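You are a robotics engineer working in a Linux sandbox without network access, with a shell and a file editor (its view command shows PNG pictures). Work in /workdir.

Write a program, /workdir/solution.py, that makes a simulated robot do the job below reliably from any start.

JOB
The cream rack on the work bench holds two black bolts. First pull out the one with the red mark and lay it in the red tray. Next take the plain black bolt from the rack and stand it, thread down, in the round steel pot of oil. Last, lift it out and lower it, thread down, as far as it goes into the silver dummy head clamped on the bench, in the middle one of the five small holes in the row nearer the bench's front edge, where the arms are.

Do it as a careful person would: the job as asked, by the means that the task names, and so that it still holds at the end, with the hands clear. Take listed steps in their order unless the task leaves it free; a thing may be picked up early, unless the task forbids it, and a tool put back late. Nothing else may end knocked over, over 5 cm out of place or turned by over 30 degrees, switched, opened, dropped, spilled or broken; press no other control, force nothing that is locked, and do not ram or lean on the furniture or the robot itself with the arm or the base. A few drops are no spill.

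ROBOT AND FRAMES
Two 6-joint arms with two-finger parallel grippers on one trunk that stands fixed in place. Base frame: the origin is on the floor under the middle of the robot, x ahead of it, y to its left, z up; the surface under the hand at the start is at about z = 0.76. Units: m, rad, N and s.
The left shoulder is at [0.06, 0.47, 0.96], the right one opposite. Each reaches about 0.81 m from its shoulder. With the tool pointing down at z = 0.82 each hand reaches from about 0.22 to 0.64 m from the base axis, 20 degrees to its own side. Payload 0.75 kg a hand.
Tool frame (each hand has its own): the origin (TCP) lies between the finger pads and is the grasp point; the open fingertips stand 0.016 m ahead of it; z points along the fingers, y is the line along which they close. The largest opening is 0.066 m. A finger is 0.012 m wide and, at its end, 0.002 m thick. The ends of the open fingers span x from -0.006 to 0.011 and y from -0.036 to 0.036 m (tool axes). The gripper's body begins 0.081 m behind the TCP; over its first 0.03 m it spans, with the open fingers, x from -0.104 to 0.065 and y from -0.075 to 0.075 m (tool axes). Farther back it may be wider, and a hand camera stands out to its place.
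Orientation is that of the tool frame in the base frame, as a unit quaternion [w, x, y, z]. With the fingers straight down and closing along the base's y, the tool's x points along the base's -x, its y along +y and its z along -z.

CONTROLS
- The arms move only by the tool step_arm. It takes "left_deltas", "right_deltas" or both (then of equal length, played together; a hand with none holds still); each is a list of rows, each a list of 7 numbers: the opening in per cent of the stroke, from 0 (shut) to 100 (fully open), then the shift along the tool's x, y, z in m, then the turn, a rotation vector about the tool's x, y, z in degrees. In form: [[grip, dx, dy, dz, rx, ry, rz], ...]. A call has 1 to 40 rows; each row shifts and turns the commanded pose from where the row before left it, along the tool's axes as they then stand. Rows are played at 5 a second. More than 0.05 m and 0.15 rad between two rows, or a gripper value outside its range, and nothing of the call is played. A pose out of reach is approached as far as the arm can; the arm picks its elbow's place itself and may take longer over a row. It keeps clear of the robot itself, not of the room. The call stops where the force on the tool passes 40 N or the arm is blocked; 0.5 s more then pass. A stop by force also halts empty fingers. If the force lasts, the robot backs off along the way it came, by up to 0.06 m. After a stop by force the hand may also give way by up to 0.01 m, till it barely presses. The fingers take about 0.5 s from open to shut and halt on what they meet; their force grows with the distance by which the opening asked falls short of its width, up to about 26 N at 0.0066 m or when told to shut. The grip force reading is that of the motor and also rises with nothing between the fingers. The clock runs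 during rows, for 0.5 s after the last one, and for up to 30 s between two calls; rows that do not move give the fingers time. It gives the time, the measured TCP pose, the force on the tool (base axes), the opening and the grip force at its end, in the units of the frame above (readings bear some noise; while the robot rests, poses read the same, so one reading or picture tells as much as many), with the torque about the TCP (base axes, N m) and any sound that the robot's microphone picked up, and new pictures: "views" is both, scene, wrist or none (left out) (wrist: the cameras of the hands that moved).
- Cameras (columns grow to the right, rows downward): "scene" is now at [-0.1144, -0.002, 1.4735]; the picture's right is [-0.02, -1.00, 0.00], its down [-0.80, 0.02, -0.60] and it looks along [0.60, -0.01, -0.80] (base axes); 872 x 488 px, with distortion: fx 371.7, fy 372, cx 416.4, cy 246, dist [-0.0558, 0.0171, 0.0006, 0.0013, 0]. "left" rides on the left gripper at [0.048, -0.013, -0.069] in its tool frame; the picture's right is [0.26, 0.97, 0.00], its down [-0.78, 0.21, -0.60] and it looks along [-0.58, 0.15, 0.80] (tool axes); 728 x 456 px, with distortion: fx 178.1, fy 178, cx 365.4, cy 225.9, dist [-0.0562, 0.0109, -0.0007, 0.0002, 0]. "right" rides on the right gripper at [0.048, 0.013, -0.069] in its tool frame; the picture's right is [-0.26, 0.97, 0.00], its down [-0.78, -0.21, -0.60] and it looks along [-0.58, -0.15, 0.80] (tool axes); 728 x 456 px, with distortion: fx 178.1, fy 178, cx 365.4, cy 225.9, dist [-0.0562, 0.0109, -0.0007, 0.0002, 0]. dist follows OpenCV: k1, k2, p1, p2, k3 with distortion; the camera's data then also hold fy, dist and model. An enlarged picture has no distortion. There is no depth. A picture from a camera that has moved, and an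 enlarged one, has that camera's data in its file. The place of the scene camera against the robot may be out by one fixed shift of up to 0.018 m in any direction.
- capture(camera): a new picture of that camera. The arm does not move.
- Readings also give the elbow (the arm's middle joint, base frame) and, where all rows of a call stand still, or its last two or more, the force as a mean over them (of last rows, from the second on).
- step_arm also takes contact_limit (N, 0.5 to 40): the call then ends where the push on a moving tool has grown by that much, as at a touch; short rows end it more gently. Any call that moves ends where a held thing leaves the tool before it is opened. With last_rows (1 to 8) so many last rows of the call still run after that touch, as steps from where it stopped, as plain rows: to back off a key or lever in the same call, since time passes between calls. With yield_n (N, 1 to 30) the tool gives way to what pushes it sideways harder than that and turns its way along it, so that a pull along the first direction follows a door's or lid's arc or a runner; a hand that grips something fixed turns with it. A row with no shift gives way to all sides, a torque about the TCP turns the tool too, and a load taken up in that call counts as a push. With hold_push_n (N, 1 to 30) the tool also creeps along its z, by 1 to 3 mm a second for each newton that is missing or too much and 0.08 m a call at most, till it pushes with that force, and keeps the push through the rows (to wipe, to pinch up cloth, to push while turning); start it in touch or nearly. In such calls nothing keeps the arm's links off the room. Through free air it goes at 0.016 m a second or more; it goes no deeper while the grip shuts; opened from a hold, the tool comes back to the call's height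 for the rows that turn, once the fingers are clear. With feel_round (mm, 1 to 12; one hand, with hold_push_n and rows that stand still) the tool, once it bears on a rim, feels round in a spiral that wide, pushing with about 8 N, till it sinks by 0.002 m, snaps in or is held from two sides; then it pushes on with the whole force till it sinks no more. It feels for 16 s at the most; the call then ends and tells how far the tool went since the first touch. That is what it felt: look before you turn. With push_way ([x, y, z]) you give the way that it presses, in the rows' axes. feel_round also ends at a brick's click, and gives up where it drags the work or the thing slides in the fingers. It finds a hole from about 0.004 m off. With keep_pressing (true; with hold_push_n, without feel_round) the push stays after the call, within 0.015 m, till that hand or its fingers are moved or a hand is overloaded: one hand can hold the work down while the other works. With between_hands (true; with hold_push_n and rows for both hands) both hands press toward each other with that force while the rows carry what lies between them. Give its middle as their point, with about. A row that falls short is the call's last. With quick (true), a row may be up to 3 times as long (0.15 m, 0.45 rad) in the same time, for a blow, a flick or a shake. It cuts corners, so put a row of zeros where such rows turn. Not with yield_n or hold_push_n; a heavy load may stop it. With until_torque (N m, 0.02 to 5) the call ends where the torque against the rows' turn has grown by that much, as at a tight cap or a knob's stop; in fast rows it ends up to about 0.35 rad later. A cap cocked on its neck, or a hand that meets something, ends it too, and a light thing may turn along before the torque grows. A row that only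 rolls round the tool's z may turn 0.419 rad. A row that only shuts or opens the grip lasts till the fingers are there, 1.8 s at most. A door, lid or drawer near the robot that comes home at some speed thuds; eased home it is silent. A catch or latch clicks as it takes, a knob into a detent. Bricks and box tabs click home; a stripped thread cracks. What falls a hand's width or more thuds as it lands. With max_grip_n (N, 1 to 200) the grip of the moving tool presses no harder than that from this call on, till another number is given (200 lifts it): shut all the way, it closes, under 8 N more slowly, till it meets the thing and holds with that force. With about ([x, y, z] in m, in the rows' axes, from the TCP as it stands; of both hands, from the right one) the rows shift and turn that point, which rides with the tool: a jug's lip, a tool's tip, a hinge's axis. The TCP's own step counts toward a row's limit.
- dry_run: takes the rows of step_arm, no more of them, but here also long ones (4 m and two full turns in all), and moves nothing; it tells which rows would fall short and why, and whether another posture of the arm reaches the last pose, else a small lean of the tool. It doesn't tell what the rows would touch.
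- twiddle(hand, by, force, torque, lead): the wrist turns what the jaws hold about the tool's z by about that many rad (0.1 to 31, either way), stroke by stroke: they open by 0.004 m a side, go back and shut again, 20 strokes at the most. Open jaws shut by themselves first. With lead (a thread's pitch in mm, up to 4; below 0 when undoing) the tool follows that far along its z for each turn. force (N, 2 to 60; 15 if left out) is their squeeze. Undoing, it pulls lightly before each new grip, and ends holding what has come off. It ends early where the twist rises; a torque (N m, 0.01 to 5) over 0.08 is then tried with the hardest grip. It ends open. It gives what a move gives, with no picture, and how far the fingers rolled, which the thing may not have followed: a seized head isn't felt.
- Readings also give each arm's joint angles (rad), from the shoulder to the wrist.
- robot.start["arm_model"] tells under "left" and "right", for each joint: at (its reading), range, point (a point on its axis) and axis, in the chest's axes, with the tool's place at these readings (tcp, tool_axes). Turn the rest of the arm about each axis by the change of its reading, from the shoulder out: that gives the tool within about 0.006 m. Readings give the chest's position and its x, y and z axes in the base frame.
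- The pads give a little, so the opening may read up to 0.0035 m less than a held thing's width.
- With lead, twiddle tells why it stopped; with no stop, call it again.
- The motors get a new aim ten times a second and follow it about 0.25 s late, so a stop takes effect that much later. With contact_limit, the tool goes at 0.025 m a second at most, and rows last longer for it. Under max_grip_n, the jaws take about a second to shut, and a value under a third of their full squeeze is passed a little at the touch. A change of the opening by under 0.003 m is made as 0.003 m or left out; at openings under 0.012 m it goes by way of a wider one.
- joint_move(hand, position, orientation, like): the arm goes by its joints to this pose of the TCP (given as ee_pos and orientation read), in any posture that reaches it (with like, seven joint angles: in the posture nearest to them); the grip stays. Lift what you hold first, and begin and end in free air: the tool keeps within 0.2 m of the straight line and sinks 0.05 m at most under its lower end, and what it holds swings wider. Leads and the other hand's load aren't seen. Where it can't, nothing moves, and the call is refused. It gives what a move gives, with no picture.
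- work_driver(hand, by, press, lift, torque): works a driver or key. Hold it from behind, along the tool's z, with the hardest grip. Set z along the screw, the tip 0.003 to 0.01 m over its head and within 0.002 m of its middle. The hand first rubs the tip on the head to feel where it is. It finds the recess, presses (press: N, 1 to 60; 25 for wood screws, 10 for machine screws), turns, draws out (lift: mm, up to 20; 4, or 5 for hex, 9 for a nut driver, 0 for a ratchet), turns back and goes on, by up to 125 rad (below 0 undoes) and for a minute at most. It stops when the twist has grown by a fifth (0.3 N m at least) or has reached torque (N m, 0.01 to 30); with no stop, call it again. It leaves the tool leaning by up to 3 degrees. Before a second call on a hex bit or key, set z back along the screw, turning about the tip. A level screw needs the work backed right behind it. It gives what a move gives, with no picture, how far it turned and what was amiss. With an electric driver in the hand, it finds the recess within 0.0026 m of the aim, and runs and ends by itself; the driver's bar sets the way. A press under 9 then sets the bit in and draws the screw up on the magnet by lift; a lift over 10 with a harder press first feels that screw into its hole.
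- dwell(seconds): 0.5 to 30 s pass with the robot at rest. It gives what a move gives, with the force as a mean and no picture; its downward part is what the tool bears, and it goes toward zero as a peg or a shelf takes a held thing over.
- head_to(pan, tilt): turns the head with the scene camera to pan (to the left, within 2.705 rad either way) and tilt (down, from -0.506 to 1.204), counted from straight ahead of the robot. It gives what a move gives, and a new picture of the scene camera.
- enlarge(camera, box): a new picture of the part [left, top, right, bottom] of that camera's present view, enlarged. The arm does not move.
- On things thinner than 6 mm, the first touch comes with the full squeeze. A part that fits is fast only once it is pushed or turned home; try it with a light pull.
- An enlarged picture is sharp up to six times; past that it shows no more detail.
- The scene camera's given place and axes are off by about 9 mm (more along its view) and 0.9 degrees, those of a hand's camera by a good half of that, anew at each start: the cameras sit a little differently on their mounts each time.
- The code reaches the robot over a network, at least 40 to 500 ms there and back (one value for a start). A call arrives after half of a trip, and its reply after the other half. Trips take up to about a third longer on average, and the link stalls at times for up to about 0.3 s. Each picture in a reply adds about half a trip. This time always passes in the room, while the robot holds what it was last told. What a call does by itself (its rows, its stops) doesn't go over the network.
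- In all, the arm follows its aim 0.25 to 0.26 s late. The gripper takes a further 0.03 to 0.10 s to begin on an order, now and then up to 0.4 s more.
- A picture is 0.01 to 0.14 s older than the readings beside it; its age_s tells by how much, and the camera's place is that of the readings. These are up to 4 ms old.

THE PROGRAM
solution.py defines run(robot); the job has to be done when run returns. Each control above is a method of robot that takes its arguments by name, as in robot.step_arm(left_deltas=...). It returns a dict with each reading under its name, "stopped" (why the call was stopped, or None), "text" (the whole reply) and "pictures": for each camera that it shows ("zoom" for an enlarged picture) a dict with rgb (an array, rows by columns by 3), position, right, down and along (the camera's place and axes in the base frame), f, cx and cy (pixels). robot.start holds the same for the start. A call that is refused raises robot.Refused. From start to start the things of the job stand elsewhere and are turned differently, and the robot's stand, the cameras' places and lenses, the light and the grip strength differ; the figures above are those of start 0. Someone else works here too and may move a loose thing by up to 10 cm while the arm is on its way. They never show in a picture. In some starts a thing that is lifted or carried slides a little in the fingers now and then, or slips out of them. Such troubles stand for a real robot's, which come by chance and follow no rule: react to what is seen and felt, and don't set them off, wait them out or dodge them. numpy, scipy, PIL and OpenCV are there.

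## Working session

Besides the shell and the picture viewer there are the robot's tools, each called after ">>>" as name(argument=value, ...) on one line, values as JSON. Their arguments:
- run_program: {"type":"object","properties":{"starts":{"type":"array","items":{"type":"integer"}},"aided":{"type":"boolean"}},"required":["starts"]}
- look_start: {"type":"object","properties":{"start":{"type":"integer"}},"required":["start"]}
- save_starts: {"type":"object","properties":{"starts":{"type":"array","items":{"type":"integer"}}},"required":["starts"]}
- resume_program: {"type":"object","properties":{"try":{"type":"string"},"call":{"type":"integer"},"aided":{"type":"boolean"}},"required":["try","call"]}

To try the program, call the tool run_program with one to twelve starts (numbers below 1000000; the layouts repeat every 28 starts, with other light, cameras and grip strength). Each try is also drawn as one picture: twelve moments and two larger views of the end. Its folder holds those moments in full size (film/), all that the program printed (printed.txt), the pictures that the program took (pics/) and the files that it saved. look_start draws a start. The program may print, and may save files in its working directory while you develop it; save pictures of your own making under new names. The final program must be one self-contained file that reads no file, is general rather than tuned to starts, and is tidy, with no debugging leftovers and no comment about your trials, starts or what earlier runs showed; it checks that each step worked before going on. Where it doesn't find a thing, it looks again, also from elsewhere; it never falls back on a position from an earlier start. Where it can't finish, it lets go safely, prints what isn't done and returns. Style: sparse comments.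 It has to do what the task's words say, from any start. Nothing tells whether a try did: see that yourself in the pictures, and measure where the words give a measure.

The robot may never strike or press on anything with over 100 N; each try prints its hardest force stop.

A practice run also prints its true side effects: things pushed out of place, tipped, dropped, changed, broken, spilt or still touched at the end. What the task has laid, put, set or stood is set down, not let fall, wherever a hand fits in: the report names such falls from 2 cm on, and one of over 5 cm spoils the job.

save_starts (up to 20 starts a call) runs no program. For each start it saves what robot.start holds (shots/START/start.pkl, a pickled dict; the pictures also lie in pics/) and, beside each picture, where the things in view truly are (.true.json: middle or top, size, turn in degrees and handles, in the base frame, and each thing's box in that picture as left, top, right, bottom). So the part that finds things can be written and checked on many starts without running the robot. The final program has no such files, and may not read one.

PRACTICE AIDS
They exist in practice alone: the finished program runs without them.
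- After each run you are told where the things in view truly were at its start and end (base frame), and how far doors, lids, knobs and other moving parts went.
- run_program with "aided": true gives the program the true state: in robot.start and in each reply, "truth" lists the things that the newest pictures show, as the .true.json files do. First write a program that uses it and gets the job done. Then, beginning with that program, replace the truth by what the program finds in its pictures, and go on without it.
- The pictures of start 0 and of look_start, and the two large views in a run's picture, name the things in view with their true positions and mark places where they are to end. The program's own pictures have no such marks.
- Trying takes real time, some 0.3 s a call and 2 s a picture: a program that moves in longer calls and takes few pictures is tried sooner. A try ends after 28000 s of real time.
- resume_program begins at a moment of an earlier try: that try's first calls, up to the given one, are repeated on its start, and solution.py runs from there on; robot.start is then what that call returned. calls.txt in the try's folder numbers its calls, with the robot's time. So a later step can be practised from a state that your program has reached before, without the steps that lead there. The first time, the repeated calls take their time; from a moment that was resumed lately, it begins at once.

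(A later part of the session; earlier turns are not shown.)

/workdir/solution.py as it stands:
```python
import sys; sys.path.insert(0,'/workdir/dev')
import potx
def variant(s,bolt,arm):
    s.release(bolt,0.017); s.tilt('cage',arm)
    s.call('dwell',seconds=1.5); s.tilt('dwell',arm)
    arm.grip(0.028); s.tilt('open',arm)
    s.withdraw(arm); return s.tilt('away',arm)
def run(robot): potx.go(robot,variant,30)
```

```bash
cd /workdir; ls; wc -l src/*.py; cat dev/final.sh; cat src/f_job.py
```

```text
dev
pics
runs
shots
solution.py
src
start0
tmp
  242 src/a_kin.py
  330 src/b_cal.py
  236 src/b_see.py
  137 src/c_arm.py
  166 src/d_cell.py
  146 src/e_plan.py
  500 src/f_job.py
   15 src/g_run.py
 1772 total
#!/bin/bash
cd /workdir; cat src/[a-z]_*.py | grep -v '\.last = ' > solution.py
python -c "import ast;ast.parse(open('solution.py').read())"; wc -l solution.py; awk 'length>130{print FILENAME": "FNR": "length}' solution.py
# ---------------------------------------------------------------- handling bolts

class Handler(Cell):
    """Finds, picks up, hands over and carries bolts."""

    # Cost, height over the tip, slant, and how far ahead of the TCP the bolt is.
    GRIPS = [(cost, grip_of(height, slant * DEG, ahead)) for cost, height, slant, ahead in (
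        (0, 0.064, 30, 0.003), (0, 0.08, 30, 0.002), (0, 0.095, 35, 0.002), (0.5, 0.103, 35, 0.002), (1, 0.108, 35, 0.004),
        (0.5, 0.066, 45, 0.002), (0.5, 0.085, 50, 0.002), (1.5, 0.1, 50, 0.004))]
    TIP_GRIPS = [(cost + 2 * (height < 0.05), grip_of(height, slant * DEG, 0.012))
                 for height in (0.035, 0.06, 0.085, 0.11) for cost, slant in ((0, 30), (1, 10), (8, -15), (8, -40))]
    HANDOVER_COST, ASIDE_COST = 5.0, 30.0
    # Spreads for measure_bolt.
    HELD = (0.003, 0.0008, 0.006, 6 * DEG, 0.6 * DEG)
    DIPPED = (0.003, 0.0008, 0.0007, 6 * DEG, 0.6 * DEG)
    RESTING = (0.002, 0.002, 0.0006, 1.5 * DEG, 1.5 * DEG)
    ROLLED = (0.001, 0.025, 0.006, DEG, 12 * DEG)
    STOOD = (0.003, 0.003, 0.0006, 3 * DEG, 3 * DEG)
    SUNK = (0.0005, 0.0005, 0.01, 0.5 * DEG, 0.5 * DEG)
    ADRIFT = (0.008, 0.008, 0.008, 8 * DEG, 8 * DEG)

    def screened(self, view, spare):
        dark = [part for bolt in self.bolts.values() if bolt is not spare for part in bolt.boxes()]
        if spare.lost:  # the fence beyond the bench's end looks like bolts
            dark.append(box(self.cal.place('rack'), (-1, -2, BENCH - RACK_TOP - 0.01), (1, -0.19, BENCH - RACK_TOP)))
        return view.screen(self.furniture(0), dark)

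    def sight_of(self, point):
        return self.aimed('scene').eye, point

    def scene_views(self, points):
        """Views of the points as things stand, then with the arms aside and the head turned."""
        yield self.look('scene', points, 0.03)
        for arm in self.arms.values():
            self.park(arm)
        for pan in (0.3, -0.3, 0.0):
            self.turn_head(pan, 0.85)
            yield self.look('scene', points, 0.03)

    def outlooks(self, points):
        return itertools.chain(self.scene_views(points), self.hand_views(points, 0.26, 0.03))

    def tour(self, first):
        """Views of the bench from the hands, part by part, beginning at that place."""
        places = sorted(lattice((0.33, -0.3, BENCH), (0.6, 0.3, BENCH), 0.31), key=lambda p: np.linalg.norm(p - first))
        for p in (first, *places):
            yield from itertools.islice(self.hand_views(p, 0.24, 0.22), 1)

    def hand_views(self, points, distance, margin):
        """Views of the points from each free hand, the nearer one first."""
        point = np.reshape(points, (-1, 3)).mean(0)
        for arm in sorted(self.arms.values(), key=lambda arm: np.linalg.norm(SHOULDER[arm.hand] - point)):
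            boxes = self.obstacles(arm.hand)
            poses = [backed(pointing(point, bearing(arm.hand, point), pitch * DEG), distance + more)
                     for more in (0, 0.05, 0.1) for pitch in (80, 65, 50)]
            q = next((q for T in poses for q in postures(arm.hand, T) if strain(q) < 2
                      and clearance(arm_points(arm.hand, links(arm.hand, q), STROKE), boxes) > 0.04), None)
            if not arm.held and q is not None:
                arm.grip(STROKE)
                self.travel(arm, q)
                self.call('dwell', seconds=0.5)
                view = self.look(arm.hand, points, margin)
                self.park(arm)
                yield view

    def search(self, bolt):
        """Find a bolt that has fallen or been moved."""
        last = np.clip(bolt.ends.mean(0), (0.3, -0.45, BENCH), (0.7, 0.55, BENCH + 0.03))
        self.turn_head(0.0, 0.85)
        for points, views, fit in self.leads(bolt, last):
            views.append(self.screened(self.look('scene', points, 0.06), bolt))
            for view in self.hand_views(points, 0.17, 0.05):
                views.append(self.screened(view, bolt))
                pose = fit(views)
                if pose is not None:
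                    bolt.rest, bolt.lost = settled(pose, view.eye, self.furniture(0)), False
                    return
        raise Trouble(f'the {bolt.name} bolt is not in sight')

    def leads(self, bolt, last):
        """Places where a lost bolt may be, each with the views so far and the way to fit it to them."""
        if np.linalg.norm(last[:2] - self.pot[:2, 3]) < 0.08:
            yield apply(self.pot, lattice((-0.04, -0.04, 0), (0.04, 0.04, 0.02), 1)), [], lambda views: fit_leaning(views, self.pot)
        boxes = self.furniture(0)
        scene = (self.look('scene', p, 0.22).keep_changes(self.bare_bench) for p in (last, None))
        for view in itertools.chain(scene, self.tour(last)):
            rough = spot_bolt(self.screened(view, bolt), boxes)
            if rough is not None:
                ends = apply(rough, BOLT_ENDS)
                yield ends, [view] * (view.camera != 'scene'), lambda views: triangulate_bolt(views, view.eye, ends, boxes)

    def views_of(self, bolt, *hands):
        self.call('dwell', seconds=0.5)
        if bolt.holder:
            bolt.holder.check_load()
        return [self.screened(self.look(camera, bolt.ends, 0.035), bolt) for camera in ('scene', *hands)]

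    def measure(self, bolt, views, spread):
        """Correct what is known of the bolt's pose. Tells whether the views show it."""
        pose = measure_bolt(views, bolt.pose, spread)
        if pose is not None and bolt.holder:
            bolt.in_hand = inverse(bolt.holder.tool) @ pose
        elif pose is not None:
            bolt.rest = settled(pose, views[-1].eye, self.furniture(0))
        return pose is not None

    def sighted(self, bolt, spread=RESTING, *hands):
        """Measure a resting bolt, with more views while its place is hidden. If it is not there, it is lost."""
        views, more = self.views_of(bolt, *hands), self.outlooks(bolt.ends)
        while not self.measure(bolt, views, spread):
            hidden = sum(view.sees(apply(bolt.pose, np.outer(STATIONS, UP))).sum() for view in views) < 32
            view = next(more, None) if hidden else None
            if view is None:
                bolt.lost, bolt.snug = True, False
                return False
            views.append(self.screened(view, bolt))
        return True

    def rated_grips(self, bolt, goal, grips):
        """For each hand the grips, each with the cost of getting from it to the goal."""
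        boxes = self.obstacles(None, bolt)
        direct = {hand: [best_stance(hand, [grip], goal, boxes) for grip in grips] for hand in HANDS}

        def indirect(hand, grip):
            onward = [s.cost for s in direct[OTHER[hand]] if s and abs(grip_height(s.in_hand) - grip_height(grip)) > 0.042]
            return self.HANDOVER_COST + min(onward, default=self.ASIDE_COST)

        return {hand: [(min(stance.cost if stance else np.inf, cost + indirect(hand, grip)), grip)
                       for (cost, grip), stance in zip(grips, direct[hand])] for hand in HANDS}

    def way_out(self, bolt):
        """The shift that frees a resting bolt: upwards, and away from what its lower end leans against."""
        axis, lower = bolt.pose[:3, 2], min(bolt.ends, key=lambda end: end[2])
        on_head = (np.abs(apply(inverse(self.cal.place('head')), lower)[:2]) < (0.1, 0.23)).all()
        return (UP + 0.5 * axis[2] * axis * [1, 1, 0]) * max((HEAD_TOP if on_head else RACK_TOP) + 0.028 - lower[2], 0.03)

    def seize(self, bolt, stance):
        """Look at the bolt from close by, bring the fingers round it and shut them."""
        arm = self.arms[stance.hand]
        arm.grip(stance.opening)
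        self.go(arm, backed(stance.tool), stance.q)
        expected, spread = bolt.pose, self.HELD if bolt.holder else self.RESTING if bolt.snug else self.ADRIFT
        if not self.measure(bolt, self.views_of(bolt, arm.hand), spread):
            bolt.lost, bolt.snug = not bolt.holder, False
            raise Trouble(f'the {bolt.name} bolt is not where it was')
        T = refit(stance.tool, stance.in_hand, bolt.pose)
        if np.linalg.norm(gap(stance.tool, T) * [1, 1, 1, 0.1, 0.1, 0.1]) > 0.012:
            raise Trouble(f'the {bolt.name} bolt has moved by {np.linalg.norm(gap(expected, bolt.pose)[:3]):.3f} m')
        for tolerance in (0.002, 0.003, 0.006):
            if arm.ease(backed(T, 0.04), backed(T, 0.03)) or arm.glide(T):
                raise Trouble(f'the {arm.hand} hand was stopped before the {bolt.name} bolt')
            if np.linalg.norm(gap(T, arm.tool)[:3] * [1, 1, 0.7]) < tolerance:
                break
            arm.glide(backed(T, 0.04))
        else:
            raise Trouble(f'the {arm.hand} hand does not get to the {bolt.name} bolt')
        self.clamp(bolt, arm)

    def clamp(self, bolt, arm):
        pose = bolt.pose
        arm.grip(0)
        if not 0.006 < arm.width < 0.0125:
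            self.withdraw(arm)
            raise Trouble(f'the {arm.hand} hand did not close on the shank of the {bolt.name} bolt')
        if bolt.holder:
            self.release(bolt)
        tip, axis = (inverse(arm.tool) @ pose)[:3, [3, 2]].T
        bolt.in_hand = frame(tip * [1, 0, 1], turn([0, np.arctan2(axis[0], axis[2]), 0]))
        bolt.holder, arm.held = arm, bolt
        bolt.snug = bolt.set_down = False

    def release(self, bolt, opening=OPENING):
        arm = bolt.holder
        bolt.let_go()
        bolt.set_down = True
        arm.grip(opening)

    def withdraw(self, arm, opening=OPENING):
        if arm.opening < opening:
            arm.grip(opening)
        arm.glide(backed(arm.tool))

    def pick_up(self, bolt, goal):
        """Take a resting bolt: well within the fingers if there is room, else by their tips, which may brush its floor."""
        for grips, opening, brush in ((self.GRIPS, OPENING, 0), (self.TIP_GRIPS, 0.02, 0.002), (self.TIP_GRIPS, 0.017, 0.005)):
            source = Goal([(0, bolt.pose)], self.way_out(bolt), opening, self.sight_of(bolt.ends.mean(0)))
            boxes = [(shifted(T, -brush * UP), half) for T, half in self.obstacles(None, bolt)]
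            stances = [best_stance(hand, rated, source, boxes) for hand, rated in self.rated_grips(bolt, goal, grips).items()]
            stance = min(filter(None, stances), key=lambda s: s.cost, default=None)
            if stance:
                break
        else:
            raise Trouble(f'no hand can get at the {bolt.name} bolt')
        self.park(self.arms[OTHER[stance.hand]])
        self.seize(bolt, stance)
        if bolt.holder.glide(shifted(bolt.holder.tool, source.lift), step=0.008):
            raise Trouble(f'the {bolt.name} bolt does not come free')

    def hand_over(self, bolt, goal):
        giver, taker = bolt.holder, self.arms[OTHER[bolt.holder.hand]]
        across = flat(np.sign(SHOULDER[taker.hand][1]) * 80 * DEG)
        grips = [(cost, grip) for cost, grip in self.rated_grips(bolt, goal, self.GRIPS)[taker.hand]
                 if cost < self.ASIDE_COST and abs(grip_height(grip) - grip_height(bolt.in_hand)) > 0.03]
        boxes, plans = self.obstacles(None, bolt), []
        for x, y in ((0.38, 0), (0.36, 0.06), (0.36, -0.06)):
            place = [(0, frame((x, y, POT_RIM + 0.06)))]
            offer = best_stance(giver.hand, [(0, bolt.in_hand)], Goal(place, 0 * UP, taste=lambda T: -30 * unit(T[:3, 2] * [1, 1, 0]) @ across), boxes)
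            giver_boxes = offer and arm_boxes(giver.hand, links(giver.hand, offer.q), giver.width)
            take = offer and best_stance(taker.hand, grips, Goal(place, 0 * UP), boxes + giver_boxes)
            if take:
                plans.append((offer.cost + take.cost, offer, take))
        if not plans:
            return self.set_aside(bolt)
        _, offer, take = min(plans, key=lambda plan: plan[0])
        self.park(taker)
        self.go(giver, offer.tool, offer.q)
        self.check_hold(bolt)
        self.seize(bolt, take._replace(tool=refit(take.tool, take.in_hand, bolt.pose)))
        self.withdraw(giver)
        self.park(giver)

    def set_aside(self, bolt):
        """Lay the held bolt on a free part of the bench."""
        arm, boxes = bolt.holder, self.obstacles(None, bolt)
        spots = [lying(p, flat(way * DEG)) for p in lattice((0.29, -0.35, BENCH), (0.37, 0.35, BENCH), 0.1) for way in range(0, 360, 60)]
        rooms = [clearance(apply(T, BOLT_POINTS), boxes[1:]) for T in spots]
        poses = [(100 * max(0.05 - room, 0), shifted(T, 0.006 * UP)) for T, room in zip(spots, rooms) if room > 0.02]
        stance = best_stance(arm.hand, [(0, bolt.in_hand)], Goal(poses, 0.05 * UP, 0.018), boxes)
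        if stance is None:
            raise Trouble(f'there is no place to lay the {bolt.name} bolt aside')
        self.park(self.arms[OTHER[arm.hand]])
        self.go(arm, shifted(stance.tool, 0.05 * UP), stance.q)
        self.lower(bolt, stance.tool)

    def check_hold(self, bolt, spread=HELD):
        if not self.measure(bolt, self.views_of(bolt, bolt.holder.hand), spread):
            raise Trouble(f'the {bolt.name} bolt does not show in the {bolt.holder.hand} hand')

    def carry(self, bolt, goal_now, look_again):
        """Bring the bolt over its goal, and see both from there. Gives the tool's pose at the goal."""
        for _ in range(6):
            goal = goal_now()
            if not bolt.holder:
                self.pick_up(bolt, goal)
            arm = bolt.holder
            stance = best_stance(arm.hand, [(0, bolt.in_hand)], goal, self.obstacles(None, bolt))
            if stance is None:
                self.hand_over(bolt, goal)
                continue
            self.park(self.arms[OTHER[arm.hand]])
            self.go(arm, shifted(stance.tool, goal.lift), stance.q)
            self.check_hold(bolt)
            look_again()
            planned = stance.tool @ stance.in_hand
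            pose = min((pose for _, pose in goal_now().poses), key=lambda p: np.linalg.norm(p[:3, 3] - planned[:3, 3]))
            T = refit(stance.tool, bolt.in_hand, pose)
            if np.linalg.norm(gap(stance.tool, T) * [1, 1, 1, 0.1, 0.1, 0.1]) < 0.008:
                return T
        raise Trouble(f'the {bolt.name} bolt cannot be brought to its place')

    def steady(self, bolt, T, tolerance):
        """Bring the held bolt down to where it is with the tool at T, its ends within the tolerance."""
        arm = bolt.holder
        ends = apply(bolt.in_hand, [(0, 0, 0), 0.07 * UP])
        for _ in range(6):
            if arm.ease(T, shifted(T, -0.012 * UP)):
                raise Trouble(f'the {arm.hand} arm was stopped')
            miss = apply(arm.tool, ends) - apply(T, ends)
            if np.linalg.norm(miss * [1, 1, 0.3], axis=1).max() < tolerance:
                break

    def lower(self, bolt, T):
        """Lay the bolt down with the tool at T, and leave it."""
        arm = bolt.holder
        self.steady(bolt, shifted(T, 0.04 * UP), 0.0025)
        if arm.glide(T, step=0.008) or np.linalg.norm(arm.tool[:3, 3] - T[:3, 3]) > 0.006:
            raise Trouble(f'the {bolt.name} bolt does not go down to its place')
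        self.release(bolt, 0.018)
        self.withdraw(arm, 0.018)
        arm.glide(shifted(arm.tool, 0.04 * UP))


# ---------------------------------------------------------------- the job

class Job(Handler):

    ATTEMPTS = 10

    def prepare(self):
        for arm in self.arms.values():
            arm.anchor(arm.q)
            self.park(arm)
        self.cal, self.bolts = Calibration(), {}
        self.survey()
        for arm in self.arms.values():
            self.calibrate(arm)
            self.park(arm)
        self.bare_bench = self.turn_head(0.0, 0.85)
        self.find_bolts()
        self.find('tray')
        self.find('pot')

    def find_bolts(self):
        """Find the two bolts in the rack and tell them apart by the red band on one head."""
        holes = apply(self.cal.place('rack'), HOLES['rack'][:, :3])
        tips = holes + (RACK_FLOOR - RACK_TOP) * UP
        for view in self.outlooks(np.vstack([holes, tips + BOLT_LENGTH * UP])):
            self.learn(view)
            found = []
            for _ in range(2):
                view.screen(self.fixtures(), [part for bolt in found for part in bolt.boxes()])
                evidence, sight = bolt_evidence(view, tips, np.tile(UP, (len(tips), 1)), 0.002)
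                best = np.argmax(evidence - 0.25 * sight)
                if evidence[best] > max(0.4 * sight[best], 3):
                    found.append(Bolt('', frame(tips[best])))
            redness = [band_redness(view, bolt.pose) for bolt in found]
            if len(found) == 2 and max(redness) > 0.3 > min(redness):
                for bolt, red in zip(found, redness):
                    bolt.name, bolt.snug = 'red-marked' if red > 0.3 else 'plain', True
                    self.bolts[bolt.name] = bolt
                return
        raise Trouble('the rack does not show one red-marked and one plain bolt')

    def find(self, name):
        """Find the tray or the pot: first where it was last seen, then anywhere on the bench."""
        last, finder = getattr(self, name), {'tray': find_tray, 'pot': find_pot}[name]
        place = np.array([0.35, 0, BENCH]) if last is None else last[:3, 3] - 0.02 * UP
        near = [] if last is None else [self.look('scene', place, 0.14)]
        for view in itertools.chain(near, self.scene_views(lattice((0.2, -0.4, BENCH), (0.55, 0.45, BENCH), 1)), self.tour(place)):
            found = finder(view.screen(self.fixtures(), [part for bolt in self.bolts.values() for part in bolt.boxes()]))
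            if found is not None:
                return setattr(self, name, found)
        raise Trouble(f'the {name} is not in sight')

    def tray_goal(self):
        poses = [(abs(swerve) / 30 + 150 * (rise - 0.007),
                  self.tray @ frame((TRAY_FLOOR - TRAY_RIM + rise) * UP, turn((swerve + end) * DEG * UP))
                  @ frame((-0.073, 0, 0), turn([0, 84 * DEG, 0])))
                 for swerve in (-15, 0, 15) for end in (0, 180) for rise in (0.007, 0.013)]
        return Goal(poses, 0.05 * UP, 0.018, self.sight_of(self.tray[:3, 3]))

    def pot_goal(self):
        return Goal([(0, frame((*self.pot[:2, 3], POT_FLOOR)))], 0.09 * UP, sight=self.sight_of(self.pot[:3, 3]))

    def hole(self):
        """The frame at the mouth of the middle hole in the head's front row."""
        head = self.cal.place('head')
        middles = [head @ frame((x, y, 0)) for x, y, _, radius in HOLES['head'] if y == 0 and radius < 0.01]
        return min(middles, key=lambda T: T[0, 3])

    def hole_goal(self):
        hole = self.hole()
        eye, mouth = self.sight_of(hole[:3, 3])
        view = unit((mouth - eye) * [1, 1, 0])
        poses = [(cost, hole @ frame(-depth * UP)) for cost, depth in ((0, 0.088), (2, 0.084))]
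        return Goal(poses, 0.115 * UP, sight=(eye, mouth), taste=lambda T: 4 * (1 - abs(T[:3, 1] @ view)))

    def lay_in_tray(self):
        bolt = self.bolts['red-marked']
        T = self.carry(bolt, self.tray_goal, lambda: self.find('tray'))
        arm = bolt.holder
        self.lower(bolt, T)
        self.find('tray')
        way = self.tray[:3, 0] * np.sign(self.tray[:3, 0] @ bolt.pose[:3, 2])
        bolt.rest = lying(self.tray[:3, 3] + (TRAY_FLOOR - TRAY_RIM) * UP, way)
        self.confirm(bolt, self.in_tray, self.ROLLED, arm.hand)

    def in_tray(self, bolt):
        ends = apply(inverse(self.tray), bolt.ends)
        return (np.abs(ends[:, :2]) < TRAY_HALF + 0.003).all() and (ends[:, 2] < -0.015).all()

    def confirm(self, bolt, test, spread, *hands):
        """See that the released bolt is where it should be."""
        if not self.sighted(bolt, spread, *hands):
            raise Trouble(f'the {bolt.name} bolt does not show where it was let go')
        if not test(bolt):
            raise Trouble(f'the {bolt.name} bolt did not stay in its place')

    def stand_in_pot(self):
        bolt = self.bolts['plain']
        T = self.carry(bolt, self.pot_goal, lambda: self.find('pot'))
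        arm, upright = bolt.holder, frame((*self.pot[:2, 3], POT_FLOOR - 0.002))
        if arm.glide(shifted(T, 0.025 * UP), step=0.008):
            raise Trouble('the plain bolt does not go down into the pot')
        for _ in range(4):
            self.steady(bolt, shifted(T, 0.012 * UP), 0.0012)
            self.check_hold(bolt, self.DIPPED)
            T = refit(T, bolt.in_hand, upright)
            if bolt.lean < 1.2 * DEG:
                break
        if arm.glide(T, step=0.003, free=False) or bolt.pose[2, 3] > POT_FLOOR + 0.005:
            raise Trouble("the plain bolt does not reach the pot's floor")
        self.release(bolt, 0.017)  # the fingers stop the bolt if it rocks
        bolt.rest = frame((*bolt.pose[:2, 3], POT_FLOOR))
        self.call('dwell', seconds=2)
        self.withdraw(arm)
        self.find('pot')
        self.confirm(bolt, self.in_pot, self.STOOD, arm.hand)
        bolt.snug = True

    def in_pot(self, bolt):
        tip = bolt.pose[:3, 3]
        return np.linalg.norm(tip[:2] - self.pot[:2, 3]) < POT_RADIUS + 0.005 and tip[2] < POT_FLOOR + 0.01

    def set_in_head(self):
        bolt = self.bolts['plain']
        T = self.carry(bolt, self.hole_goal, lambda: None)
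        arm = bolt.holder

        def at(depth):
            return refit(T, bolt.in_hand, self.hole() @ frame(-depth * UP))

        def tip():
            return apply(inverse(self.hole()), bolt.pose[:3, 3])

        for _ in range(8):
            self.steady(bolt, at(-0.008), 0.0009)
            views = self.views_of(bolt, arm.hand)
            for view in views:
                self.learn(view)
            if not self.measure(bolt, views, self.HELD):
                raise Trouble('the plain bolt does not show over the hole')
            if np.linalg.norm(tip()[:2]) < 0.0012 and tip()[2] > 0.002:
                if not arm.glide(at(0.008), step=0.003, free=False) and tip()[2] < -0.004:
                    break
                arm.glide(at(-0.015))
        else:
            raise Trouble('the plain bolt does not find the hole')
        room = clearance(arm_points(arm.hand, (None, np.eye(4), at(0.08)), OPENING)[:-len(FOREARM_POINTS)], self.fixtures())
        depth = min(0.08 + room - 0.002, HOLE_DEPTH)
        for stage in (0.04, 0.07, depth):
            if arm.glide(at(stage), step=0.005, free=False) or tip()[2] > 0.007 - stage:
                raise Trouble('the plain bolt sticks in the hole')
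        self.release(bolt)
        self.call('dwell', seconds=1)
        self.withdraw(arm, 0.036)
        bolt.rest = self.hole() @ frame(-HOLE_DEPTH * UP)
        self.park(arm)
        self.confirm(bolt, self.in_hole, self.SUNK)

    def in_hole(self, bolt):
        top = apply(inverse(self.hole()), bolt.ends[1])
        return np.linalg.norm(top[:2]) < 0.005 and top[2] < BOLT_LENGTH - HOLE_DEPTH + 0.004

    def clear_hands(self):
        """Get both hands into free air, and the empty ones out of the way."""
        for arm in sorted(self.arms.values(), key=lambda arm: arm.held is not None):
            with contextlib.suppress(Trouble):
                if arm.held and arm.held.ends[:, 2].min() < HEAD_TOP + 0.01:
                    arm.glide(shifted(arm.tool, self.way_out(arm.held)), step=0.008)
                elif not arm.held and clearance(arm.points(), self.obstacles(arm.hand)) < 0.015:
                    self.withdraw(arm)
            if not arm.held:
                self.park(arm)

    def recover(self):
        """Take stock after a mishap."""
        self.clear_hands()
        self.find('tray')
        self.find('pot')
        for bolt in self.bolts.values():
            if not bolt.holder and not bolt.lost:
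                self.sighted(bolt)
        for bolt in self.bolts.values():
            if bolt.lost:
                self.search(bolt)

    def give_up(self):
        """Let go of what is held: on a free part of the bench, or else lowered where it is."""
        self.persist(self.clear_hands)
        for arm in self.arms.values():
            with contextlib.suppress(Trouble):
                if arm.held:
                    self.set_aside(arm.held)
            with contextlib.suppress(Trouble):
                while arm.held:
                    room = clearance(np.vstack([arm.points(), apply(arm.held.pose, BOLT_POINTS)]), self.furniture(0))
                    height = arm.tool[2, 3]
                    if room < 0.004 or arm.glide(shifted(arm.tool, -room * UP), step=0.008) or arm.tool[2, 3] > height - 0.001:
                        break
            if arm.held:
                self.release(arm.held, 0.018)
        self.persist(self.clear_hands)

    def persist(self, step, name=None, in_place=None, fresh=True):
        """Try the step till it has worked. A bolt that fell into its place is left there only in the end."""
        for attempt in range(self.ATTEMPTS):
            try:
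                if name and (attempt or not fresh):
                    self.recover()
                    bolt = self.bolts[name]
                    if not bolt.holder and in_place(bolt) and (bolt.set_down or attempt > 3):
                        return True
                step()
                return True
            except (Trouble, self.robot.Refused) as trouble:
                print(f'Trouble: {trouble}')
        return False
```

```bash
cd /workdir; cat src/g_run.py; cat src/c_arm.py
```

```text
def run(robot):
    job = Job(robot)
    tray, head = (job.lay_in_tray, 'red-marked', job.in_tray), (job.set_in_head, 'plain', job.in_hole)
    steps = {'finding the things on the bench': (job.prepare,),
             'laying the red-marked bolt in the tray': tray,
             'standing the plain bolt in the oil': (job.stand_in_pot, 'plain', job.in_pot),
             'lowering the plain bolt into the dummy head': head,
             'seeing the red-marked bolt still in the tray': (*tray, False),
             'seeing the plain bolt still in the dummy head': (*head, False)}
    for count, step in enumerate(steps.values()):
        if not job.persist(*step):
            job.give_up()
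            print('Not done:', '; '.join(list(steps)[count:]))
            return
    print('Done')
# ---------------------------------------------------------------- arms

class Arm:
    """One arm. Each joint is aimed past its goal by as much as it sticks and sags."""

    SAG = np.array([0, -0.21, -0.1, -0.5, -0.55, 0]) * DEG
    FRICTION = np.array([0.17, 0.45, 0.3, 0.32, 0.27, 0.3]) * DEG
    LOAD_FRICTION = np.array([0, 0.1, 0.06, 0, 0, 0]) * DEG

    def __init__(self, cell, hand):
        self.cell, self.hand = cell, hand
        self.read()
        self.aim = self.q.copy()
        self.opening = STROKE
        self.bias = np.zeros((2, 6))
        self.held = None

    def read(self):
        reply, hand = self.cell.reply, self.hand
        q = np.delete(reply[hand + '_joint angles'], 2) * SIGN[hand]
        w, x, y, z = reply[hand + '_orientation']
        T = frame(reply[hand + '_ee_pos'], Rotation.from_quat([x, y, z, w]).as_matrix())
        weight = np.r_[[5.0] * 3, [0.5] * 3]
        J = slopes(lambda v: weight * gap(T, forward(hand, v)), q)
        self.q = q - np.linalg.solve(J.T @ J + np.eye(6), J.T @ (weight * gap(T, forward(hand, q))))
        self.width = reply[hand + '_width']
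        self.force = np.array(reply[hand + '_contact_force'])

    @property
    def tool(self):
        return self.cell.cal.links(self.hand, self.q)[2]

    @property
    def slipped(self):
        return self.held is not None and self.width < 0.005

    def check_load(self):
        if self.slipped:
            bolt = self.held
            bolt.let_go()
            bolt.lost = True
            raise Trouble(f'the {bolt.name} bolt slipped out of the {self.hand} hand')

    def boxes(self):
        return arm_boxes(self.hand, self.cell.cal.links(self.hand, self.q), self.width)

    def points(self):
        return arm_points(self.hand, self.cell.cal.links(self.hand, self.q), self.width)

    def lag(self, q, way):
        load = gravity_load(self.hand, q)
        return (self.SAG * load + way * (self.FRICTION + self.LOAD_FRICTION * np.abs(load))
                + self.bias[0] * (1 - way) / 2 + self.bias[1] * (1 + way) / 2)

    def learn_lag(self, way):
        miss = np.clip(0.7 * (self.aim - self.q - self.lag(self.q, way)), -0.5 * DEG, 0.5 * DEG)
        self.bias = np.clip(self.bias + miss * np.array([way < -0.9, way > 0.9]), -1.5 * DEG, 1.5 * DEG)

    def play(self, aims, rest=1, **options):
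        """Play one row for each aim. Gives the reason for a stop, or None."""
        grip = float(np.clip(100 * self.opening / STROKE, 0, 100))
        poses = [forward(self.hand, q) for q in [self.aim, *aims]]
        rows = []
        for A, B in zip(poses, poses[1:]):
            step = gap(A, B)
            parts = int(max(np.linalg.norm(step[:3]) / 0.04, np.linalg.norm(step[3:]) / 0.12)) + 1
            for k in range(parts):
                step = gap(between(A, B, k / parts), between(A, B, (k + 1) / parts))
                rows.append([grip, *step[:3].tolist(), *(step[3:] / DEG).tolist()])
        rows += [[grip, 0, 0, 0, 0, 0, 0]] * rest
        for first in range(0, len(rows), 40):
            stop = self.cell.call('step_arm', views='none', **{self.hand + '_deltas': rows[first:first + 40]}, **options)
            if stop or self.slipped:
                self.aim = self.q + self.lag(self.q, np.zeros(6))
                self.anchor(self.q)
                self.check_load()
                return stop
        if len(aims):
            self.aim = aims[-1]
        return None

    def anchor(self, q):
        """Command a near posture outright, which rows cannot do: their errors add up."""
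        aim = q + self.lag(q, np.tanh((q - self.q) / (0.5 * DEG)))
        T = forward(self.hand, aim)
        x, y, z, w = Rotation.from_matrix(T[:3, :3]).as_quat().tolist()
        try:
            stop = self.cell.call('joint_move', hand=self.hand, position=T[:3, 3].tolist(), orientation=[w, x, y, z],
                                  like=np.insert(aim * SIGN[self.hand], 2, 0).tolist())
        except self.cell.robot.Refused:
            return
        self.aim = self.q + self.lag(self.q, np.zeros(6)) if stop else aim

    def follow(self, stops):
        """Go from posture to posture, easing off and on at each."""
        aims, start = [], self.q
        for stop in stops:
            way = np.tanh((stop - start) / (0.5 * DEG))
            count = int(np.abs((stop - start) * [1.6, 1.6, 1.3, 0.7, 1, 0.7]).max() / (4.5 * DEG)) + 2
            part = np.arange(1, count + 1) / count
            aims += [q + self.lag(q, way) for q in start + np.outer(part - np.sin(2 * np.pi * part) / 10, stop - start)]
            start = stop
        return self.play(aims)

    def glide(self, T, step=0.012, free=True, **options):
        """Move the tool along a straight line to T."""
        start = self.tool
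        way_to_go = gap(start, T)
        count = int(max(np.linalg.norm(way_to_go[:3]), 0.3 * np.linalg.norm(way_to_go[3:])) / step) + 1
        q, aims = self.q, []
        for k in range(1, count + 1):
            previous, q = q, self.cell.cal.joints_for(self.hand, between(start, T, k / count), q)
            way = np.tanh((q - previous) * count / (0.1 * DEG))
            aims.append(q + self.lag(q, way))
        stop = self.play(aims, **options)
        if free and not stop:
            self.learn_lag(way)
        return stop

    def ease(self, T, onward):
        """Come to T with each joint already going the way that leads on to the onward pose."""
        goal = self.cell.cal.joints_for(self.hand, T, self.q)
        ahead = self.cell.cal.joints_for(self.hand, onward, goal) - goal
        way = np.where(ahead < 0, -1.0, 1.0)
        run_up = way * np.maximum(np.abs(ahead), 0.7 * DEG)
        aims = [goal - run_up + self.lag(goal, -way)] * 3
        aims += [goal - part * run_up + self.lag(goal, way) for part in (1, 0.75, 0.5, 0.25, 0)]
        stop = self.play(aims)
        if not stop:
            self.learn_lag(way)
        return stop

    def grip(self, opening, **options):
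        self.opening = opening
        return self.play([], rest=3, **options)
```

```bash
cd /workdir; cat src/a_kin.py src/d_cell.py
```

```text
"""Put the red-marked bolt in the tray, oil the plain bolt and set it in the dummy head.

The arms and cameras are calibrated on the hole patterns of the head and the rack.
All places are in the frame that this gives: the base frame with the bench at BENCH.
"""
import contextlib
import functools
import itertools
from collections import namedtuple

import cv2
import numpy as np
from scipy.ndimage import map_coordinates
from scipy.optimize import least_squares
from scipy.spatial.transform import Rotation
from scipy.special import expit

UP = np.array([0.0, 0.0, 1.0])
DEG = np.pi / 180

# Sizes of the things, in m.
BENCH = 0.76
BENCH_MIDDLE, BENCH_HALF = np.array([0.5, 0.1, BENCH]), np.array([0.34, 0.7, 0.2])
HEAD_TOP, RACK_TOP = BENCH + 0.114, BENCH + 0.06
RACK_FLOOR = BENCH + 0.006
HOLE_DEPTH = 0.102
BOLT_LENGTH, SHANK_LENGTH, THREAD_LENGTH = 0.142, 0.129, 0.04
BOLT_ENDS = np.outer((0, BOLT_LENGTH), UP)
POT_RIM, POT_FLOOR, POT_RADIUS = BENCH + 0.06, BENCH + 0.004, 0.039
OIL_LEVEL, OIL_RADIUS = BENCH + 0.008, 0.036
TRAY_RIM, TRAY_FLOOR, TRAY_HALF, TRAY_DRAFT = BENCH + 0.04, BENCH + 0.004, np.array([0.085, 0.055]), 0.04
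# Holes as x, y, z and radius, from the middle of the top face.
HOLES = {
    'head': np.array([(0, 0.096 * k, 0, 0.0265) for k in (-1.5, -0.5, 0.5, 1.5)]
                     + [(x, 0.096 * k, -0.001, 0.0057) for x in (-0.0477, 0.0477) for k in range(-2, 3)]),
    'rack': np.array([(0.05 * k, y, 0, 0.0063) for k in range(-2, 3) for y in (-0.022, 0.022)]),
}

# The robot. Joint angles are kept with the right arm's signs and without the fixed third joint.
HANDS = ('right', 'left')
OTHER = {'right': 'left', 'left': 'right'}
SHOULDER = {'right': np.array([0.06, -0.47, 0.96]), 'left': np.array([0.06, 0.47, 0.96])}
SIGN = {'right': np.ones(6), 'left': np.array([-1, 1, 1, -1, 1, -1.0])}
ELBOW_OFFSET, UPPER_ARM, FOREARM, HAND_LENGTH = 0.05955, 0.3, 0.3, 0.1998
LOWEST = np.array([-2.3, -1.75, 0.62, -2.99, -1.77, -2.99])
HIGHEST = np.array([2.3, 1.19, 3.05, 2.99, 2.14, 2.99])
STROKE = 0.066


class Trouble(Exception):
    """A step did not work."""


# ---------------------------------------------------------------- geometry

def unit(v):
    v = np.asarray(v, float)
    return v / np.linalg.norm(v, axis=-1, keepdims=True)


def turn(vector):
    return cv2.Rodrigues(np.array(vector, float))[0]


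def rotvec(R):
    return Rotation.from_matrix(R).as_rotvec()


def frame(p=(0, 0, 0), R=None):
    T = np.eye(4)
    T[:3, 3] = p
    if R is not None:
        T[:3, :3] = R
    return T


def inverse(T):
    return frame(-T[:3, :3].T @ T[:3, 3], T[:3, :3].T)


def apply(T, points):
    return np.asarray(points) @ T[:3, :3].T + T[:3, 3]


def nudge(six):
    return frame(six[:3], turn(six[3:]))


def gap(A, B):
    """Shift and turn from pose A to pose B, in A's axes."""
    D = inverse(A) @ B
    return np.r_[D[:3, 3], rotvec(D[:3, :3])]


def shifted(T, v):
    return frame(T[:3, 3] + v, T[:3, :3])


def between(A, B, part):
    return A @ nudge(gap(A, B) * part)


def flat(azimuth):
    azimuth = np.asarray(azimuth, float)
    return np.stack([np.cos(azimuth), np.sin(azimuth), 0 * azimuth], -1)


def bearing(hand, p):
    return np.arctan2(p[1] - SHOULDER[hand][1], p[0] - SHOULDER[hand][0])


def pointing(p, azimuth, pitch, roll=0.0):
    """Tool pose whose fingers point along the azimuth and down by the pitch."""
    return frame(p, turn(azimuth * UP) @ turn([0, np.pi / 2 + pitch, 0]) @ turn(roll * UP))


def along(p, axis):
    return pointing(p, np.arctan2(axis[1], axis[0]), -np.arcsin(axis[2]))


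def slopes(function, x, step=1e-5):
    y = function(x)
    return np.column_stack([(function(x + step * e) - y) / step for e in np.eye(len(x))])


# ---------------------------------------------------------------- kinematics

def links(hand, q, extra=(0, 0, 0)):
    """Frames of the upper arm (at the shoulder), the forearm (at the elbow) and the tool."""
    upper = frame(SHOULDER[hand], turn([0, 0, q[0]]) @ turn([0, q[1], 0]))
    fore = upper @ frame([ELBOW_OFFSET, 0, UPPER_ARM + extra[0]], turn([0, q[2], 0]))
    wrist = turn([0, 0, q[3]]) @ turn([0, q[4], 0]) @ turn([0, 0, q[5]])
    tool = fore @ frame((FOREARM + extra[1]) * UP + (HAND_LENGTH + extra[2]) * wrist[:, 2], wrist)
    return upper, fore, tool


def forward(hand, q):
    return links(hand, q)[2]


def gravity_load(hand, q):
    """Rough torque of the arm's own weight about each joint."""
    upper, fore, tool = links(hand, q)
    wrist = apply(fore, FOREARM * UP)
    masses = [(1, 0.8, apply(upper, 0.2 * UP)), (2, 0.8, apply(fore, 0.19 * UP)), (5, 0.75, apply(tool, -0.11 * UP))]
    axes = [UP, upper[:3, 1], upper[:3, 1], fore[:3, 2], fore[:3, :3] @ [-np.sin(q[3]), np.cos(q[3]), 0], tool[:3, 2]]
    pivots = [upper[:3, 3], upper[:3, 3], fore[:3, 3], wrist, wrist, wrist]
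    load = np.zeros(6)
    for j, (axis, pivot) in enumerate(zip(axes, pivots)):
        lever = sum(mass * (centre - pivot) for last, mass, centre in masses if last >= j)
        load[j] = 9.81 * (axis[1] * lever[0] - axis[0] * lever[1])
    return load


def postures(hand, T, margin=0.08):
    """The elbow-up joint angles, that far within the joints' ranges, that put the tool at T."""
    w = T[:3, 3] - HAND_LENGTH * T[:3, 2] - SHOULDER[hand]
    span, upper = np.linalg.norm(w), np.hypot(ELBOW_OFFSET, UPPER_ARM)
    if not 0.05 < span < upper + FOREARM:
        return []
    bend = np.arctan2(ELBOW_OFFSET, UPPER_ARM)
    shoulder = np.arccos(w[2] / span) - np.arccos((upper ** 2 + span ** 2 - FOREARM ** 2) / (2 * upper * span)) - bend
    elbow = np.arccos((span ** 2 - upper ** 2 - FOREARM ** 2) / (2 * upper * FOREARM)) + bend
    waist = np.arctan2(w[1], w[0])
    R = (turn([0, 0, waist]) @ turn([0, shoulder + elbow, 0])).T @ T[:3, :3]
    found = []
    for s in (1, -1):
        q = np.array([waist, shoulder, elbow, np.arctan2(s * R[1, 2], s * R[0, 2]),
                      s * np.arccos(np.clip(R[2, 2], -1, 1)), np.arctan2(s * R[2, 1], -s * R[2, 0])])
        if (q > LOWEST + margin).all() and (q < HIGHEST - margin).all():
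            found.append(q)
    return found


def posture_near(hand, T, q, margin=0.08):
    return min(postures(hand, T, margin), key=lambda c: np.abs(c - q).sum(), default=None)


# ---------------------------------------------------------------- clearance

def box(T, low, high):
    low, high = np.array(low, float), np.array(high, float)
    return T @ frame((low + high) / 2), (high - low) / 2


def lattice(low, high, spacing):
    counts = np.ceil((np.array(high) - low) / spacing).astype(int) + 1
    return np.array(list(itertools.product(*map(np.linspace, low, high, counts))))


# Sections through a finger: z, least x, greatest x, thickness.
FINGER = np.array([(17, -3, 8, 1), (5, -8, 10, 7), (-8, -13, 13, 13), (-21, -18, 16, 19), (-35, -23, 19, 25),
                   (-50, -29, 27, 28), (-61, -26, 25, 28), (-72, -22, 22, 28)]) / 1000
ARM_PARTS = (((-0.03, -0.035, 0.06), (0.09, 0.035, 0.33)), ((-0.035, -0.04, -0.03), (0.035, 0.04, 0.32)))
FOREARM_POINTS = lattice(*ARM_PARTS[1], 0.045)


def palm_parts(hand):
    side = 0.013 if hand == 'right' else -0.013
    return [((-0.026, -0.077, -0.102), (0.022, 0.077, -0.071)), ((-0.117, -0.03, -0.14), (-0.03, 0.03, -0.093)),
            ((0.022, side - 0.013, -0.09), (0.066, side + 0.013, -0.074)),
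            ((0.044, side - 0.013, -0.074), (0.056, side + 0.013, -0.066)), ((-0.04, -0.035, -0.2), (0.033, 0.035, -0.102))]


def hand_boxes(hand, T, width):
    parts = palm_parts(hand)
    sections = np.vstack([np.linspace(FINGER[0], FINGER[3], 8), FINGER[4:]])
    for pair in zip(sections, sections[1:]):
        (far, back, _, _), (near, _, front, thick) = np.min(pair, 0), np.max(pair, 0)
        parts += [((back, width / 2, far), (front, width / 2 + thick, near)),
                  ((back, -width / 2 - thick, far), (front, -width / 2, near))]
    return [box(T, *part) for part in parts]


def arm_boxes(hand, frames, width):
    return [box(T, *part) for T, part in zip(frames, ARM_PARTS)] + hand_boxes(hand, frames[2], width)


@functools.cache
def hand_points(hand, millimetres):
    half = millimetres / 2000
    fingers = [lattice((back, half, z), (front, half + thick, z), 0.015) for z, back, front, thick in FINGER]
    return np.vstack([*fingers, *(f * [1, -1, 1] for f in fingers), *(lattice(*part, 0.02) for part in palm_parts(hand))])


def arm_points(hand, frames, width):
    return np.vstack([apply(frames[2], hand_points(hand, round(1000 * width))), apply(frames[1], FOREARM_POINTS)])


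def clearance(points, boxes):
    """Least distance of the points from the boxes; below zero inside."""
    least = 1.0
    middle = points.mean(0)
    radius = np.linalg.norm(points - middle, axis=1).max()
    for T, half in boxes:
        if np.linalg.norm(np.maximum(np.abs((middle - T[:3, 3]) @ T[:3, :3]) - half, 0)) > radius + min(least, 0.05):
            continue
        d = np.abs((points - T[:3, 3]) @ T[:3, :3]) - half
        least = min(least, (np.linalg.norm(np.maximum(d, 0), axis=1) + np.minimum(d.max(1), 0)).min())
    return least


# ---------------------------------------------------------------- the cell

class Cell:
    """The robot with what it knows of the bench."""

    # Where the hands go to be calibrated: place from the head, swerve, pitch and roll in degrees.
    SHOWS = ((-0.22, 0.08, 0.16, 0, 85, 0), (-0.25, 0.1, 0.14, 20, 75, 55), (-0.1, 0.0, 0.15, -15, 50, -40),
             (-0.22, -0.02, 0.13, 25, 30, 10), (-0.3, -0.19, 0.13, 35, 55, 0), (-0.26, 0.06, 0.18, -10, 80, -55),
             (-0.25, 0.17, 0.11, -10, 35, 0), (-0.18, 0.05, 0.15, 0, 60, 30), (-0.3, 0.12, 0.15, 10, 70, 0))

    def __init__(self, robot):
        self.robot = robot
        self.reply = robot.start
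        self.cal = Calibration()
        self.arms = {hand: Arm(self, hand) for hand in HANDS}
        self.lens = {name: View(name, picture) for name, picture in robot.start['pictures'].items()}
        self.mount = {hand: inverse(forward(hand, arm.q)) @ self.lens[hand].reading for hand, arm in self.arms.items()}
        self.tray = self.pot = self.bare_bench = None
        self.bolts = {}

    def call(self, control, **arguments):
        self.reply = getattr(self.robot, control)(**arguments)
        for arm in self.arms.values():
            arm.read()
        return self.reply['stopped'] or ('out of reach' if 'out of reach' in self.reply['text'] else None)

    def joints(self, camera):
        return self.arms[camera].q if camera in self.arms else None

    def placed(self, view):
        view.pose = self.cal.camera(view.camera, view.reading, self.joints(view.camera))
        return view

    def turn_head(self, pan, tilt):
        self.call('head_to', pan=pan, tilt=tilt)
        self.lens['scene'] = View('scene', self.reply['pictures']['scene'])
        return self.placed(self.lens['scene'])

    def aimed(self, camera):
        """The camera's lens at its present pose."""
        if camera in self.arms:
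            self.lens[camera].reading = forward(camera, self.arms[camera].q) @ self.mount[camera]
        return self.placed(self.lens[camera])

    def look(self, camera, points=None, margin=0.02):
        """A new picture, enlarged round the points if they fill only a part of it."""
        picture = None
        if points is not None:
            lens = self.aimed(camera)
            points = np.reshape(points, (-1, 3))
            size = np.array(lens.grey.shape[::-1])
            pixels, pad = lens.project(points), margin * lens.scale(points)[:, None]
            low, high = np.clip((pixels - pad).min(0), 0, size), np.clip((pixels + pad).max(0), 0, size)
            half = size / 2 * max(((high - low) / size).max(), 1 / 6)
            if half[0] < 0.4 * size[0]:
                middle = np.clip((low + high) / 2, half, size - half)
                corners = np.r_[middle - half, middle + half].round().astype(int).tolist()
                picture = self.robot.enlarge(camera=camera, box=corners)['pictures']['zoom']
        view = self.placed(View(camera, picture or self.robot.capture(camera=camera)['pictures'][camera]))
        view.arms = [part for arm in self.arms.values() for part in arm.boxes()]
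        return view

    def learn(self, view):
        return self.cal.learn(view, self.joints(view.camera))

    # Obstacles

    def fixtures(self):
        head, rack = self.cal.place('head'), self.cal.place('rack')
        room = np.eye(4)
        return [box(room, (-1, -2, 0), (2, 2, BENCH)),
                box(room, (-0.5, -0.7, 0), (0.185, 0.7, 0.835)),
                *(box(frame(SHOULDER[hand]), (-0.085, -0.085, -0.2), (0.085, 0.085, 0.03)) for hand in HANDS),
                box(head, (-0.1, -0.245, -0.2), (0.12, 0.225, 0)),
                box(head, (-0.125, -0.25, -0.2), (-0.1, 0.25, -0.06)),
                box(head, (-0.125, -0.19, -0.2), (-0.085, -0.12, 0.014)),
                box(head, (-0.125, 0.15, -0.2), (-0.085, 0.25, 0.014)),
                box(head, (-0.19, 0.235, -0.2), (0.2, 0.8, -0.095)),
                box(head, (-0.15, 0.255, -0.2), (0.2, 0.8, 0.185)),
                box(rack, (-0.125, -0.044, -0.1), (0.125, 0.044, 0)),
                box(rack, (-0.125, -0.21, -0.1), (0.16, -0.075, 0.014)),
                box(rack, (-0.105, -0.21, -0.1), (0.16, -0.092, 0.026)),
                box(rack, (0.02, -0.21, -0.1), (0.16, -0.075, 0.07))]

    def furniture(self, pad=0.006):
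        """Boxes round the fixtures, the tray and the pot, whose walls are padded."""
        boxes = self.fixtures()
        if self.tray is not None:
            x, y = TRAY_HALF
            for s in (-1, 1):
                boxes.append((self.tray @ frame((s * (x + pad / 2), 0, -0.03)), np.array([0.001 + pad, y + 1.5 * pad, 0.03])))
                boxes.append((self.tray @ frame((0, s * (y + pad / 2), -0.03)), np.array([x + 1.5 * pad, 0.001 + pad, 0.03])))
            boxes.append(box(self.tray, (-x, -y, -0.1), (x, y, TRAY_FLOOR - TRAY_RIM)))
        if self.pot is not None:
            wall = (POT_RADIUS - 0.001 - 2 * pad, -0.011, -0.1), (POT_RADIUS + 0.001, 0.011, 0)
            boxes += [box(self.pot @ spin, *wall) for spin in AZIMUTHS[::3]]
        return boxes

    def obstacles(self, hand=None, spare=None):
        """Boxes round all that this hand has to keep clear of; with no hand, the arms are left out."""
        boxes = self.furniture()
        for bolt in self.bolts.values():
            if bolt is not spare and not (bolt.holder and hand in (None, bolt.holder.hand)):
                boxes += bolt.boxes()
        return boxes + (self.arms[OTHER[hand]].boxes() if hand else [])

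    def travel(self, arm, goal):
        """Bring the arm to that posture, round what is in the way."""
        boxes = self.obstacles(arm.hand)
        for _ in range(3):
            stops = next(filter(None, (route(arm, goal, boxes, margin) for margin in (0.025, 0.015, 0.007))), None)
            if stops is None:
                raise Trouble(f'the {arm.hand} arm has no free way')
            stop = arm.follow(stops)
            if not stop and np.abs(arm.q - goal).max() < 5 * DEG:
                return arm.anchor(goal)
            if abs(arm.q[4]) < 8 * DEG:  # rows can stick where the wrist is straight
                arm.anchor(np.r_[arm.q[:4], 10 * DEG * np.sign(goal[4]), arm.q[5]])
            elif stop:
                break
            else:
                arm.anchor(arm.q)
        raise Trouble(f'the {arm.hand} arm was stopped on its way')

    def go(self, arm, T, near):
        self.travel(arm, self.cal.joints_for(arm.hand, T, near))

    def park(self, arm):
        if np.abs(arm.q - parking(arm.hand)).max() > 0.05:
            self.travel(arm, parking(arm.hand))

    def calibrate(self, arm):
        """Show the hand's camera the holes from several sides."""
        side = np.sign(SHOULDER[arm.hand][1])
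        head = self.cal.place('head')
        learnt = 0
        for x, y, z, swerve, pitch, roll in self.SHOWS:
            p = apply(head, (x, y if side > 0 else -y - 0.15, z))
            T = pointing(p, bearing(arm.hand, p) + side * swerve * DEG, pitch * DEG, side * roll * DEG)
            q = min(postures(arm.hand, T), key=strain, default=None)
            if q is not None and clearance(arm_points(arm.hand, links(arm.hand, q), STROKE), self.obstacles(arm.hand)) > 0.035:
                self.travel(arm, q)
                self.call('dwell', seconds=0.5)
                learnt += self.learn(self.look(arm.hand))
            if learnt == 7:
                break
        if learnt < 3:
            raise Trouble(f"the {arm.hand} hand's camera does not find the holes")

    def survey(self):
        """Find the head and the rack with the scene camera."""
        for pan in (0.0, -0.25, 0.25):
            self.turn_head(pan, 0.85)
            views = [self.look('scene', [(0.42, y, 0.83), (0.8, y, 0.87)], 0.03) for y in (-0.25, 0.12)]
            found = {name: find_pattern(views, name, top) for name, top in (('head', HEAD_TOP), ('rack', RACK_TOP))}
            if all(found.values()):
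                break
        else:
            raise Trouble('the dummy head or the rack is not in sight')
        for name, top in (('head', HEAD_TOP), ('rack', RACK_TOP)):
            x, y, yaw = found[name]
            self.cal.x[self.cal.PART[name]] = x, y, top, yaw
        if not self.learn(self.look('scene', self.cal.holes()[:, :3], 0.03)):
            raise Trouble('the holes of the head and the rack cannot be measured')
```

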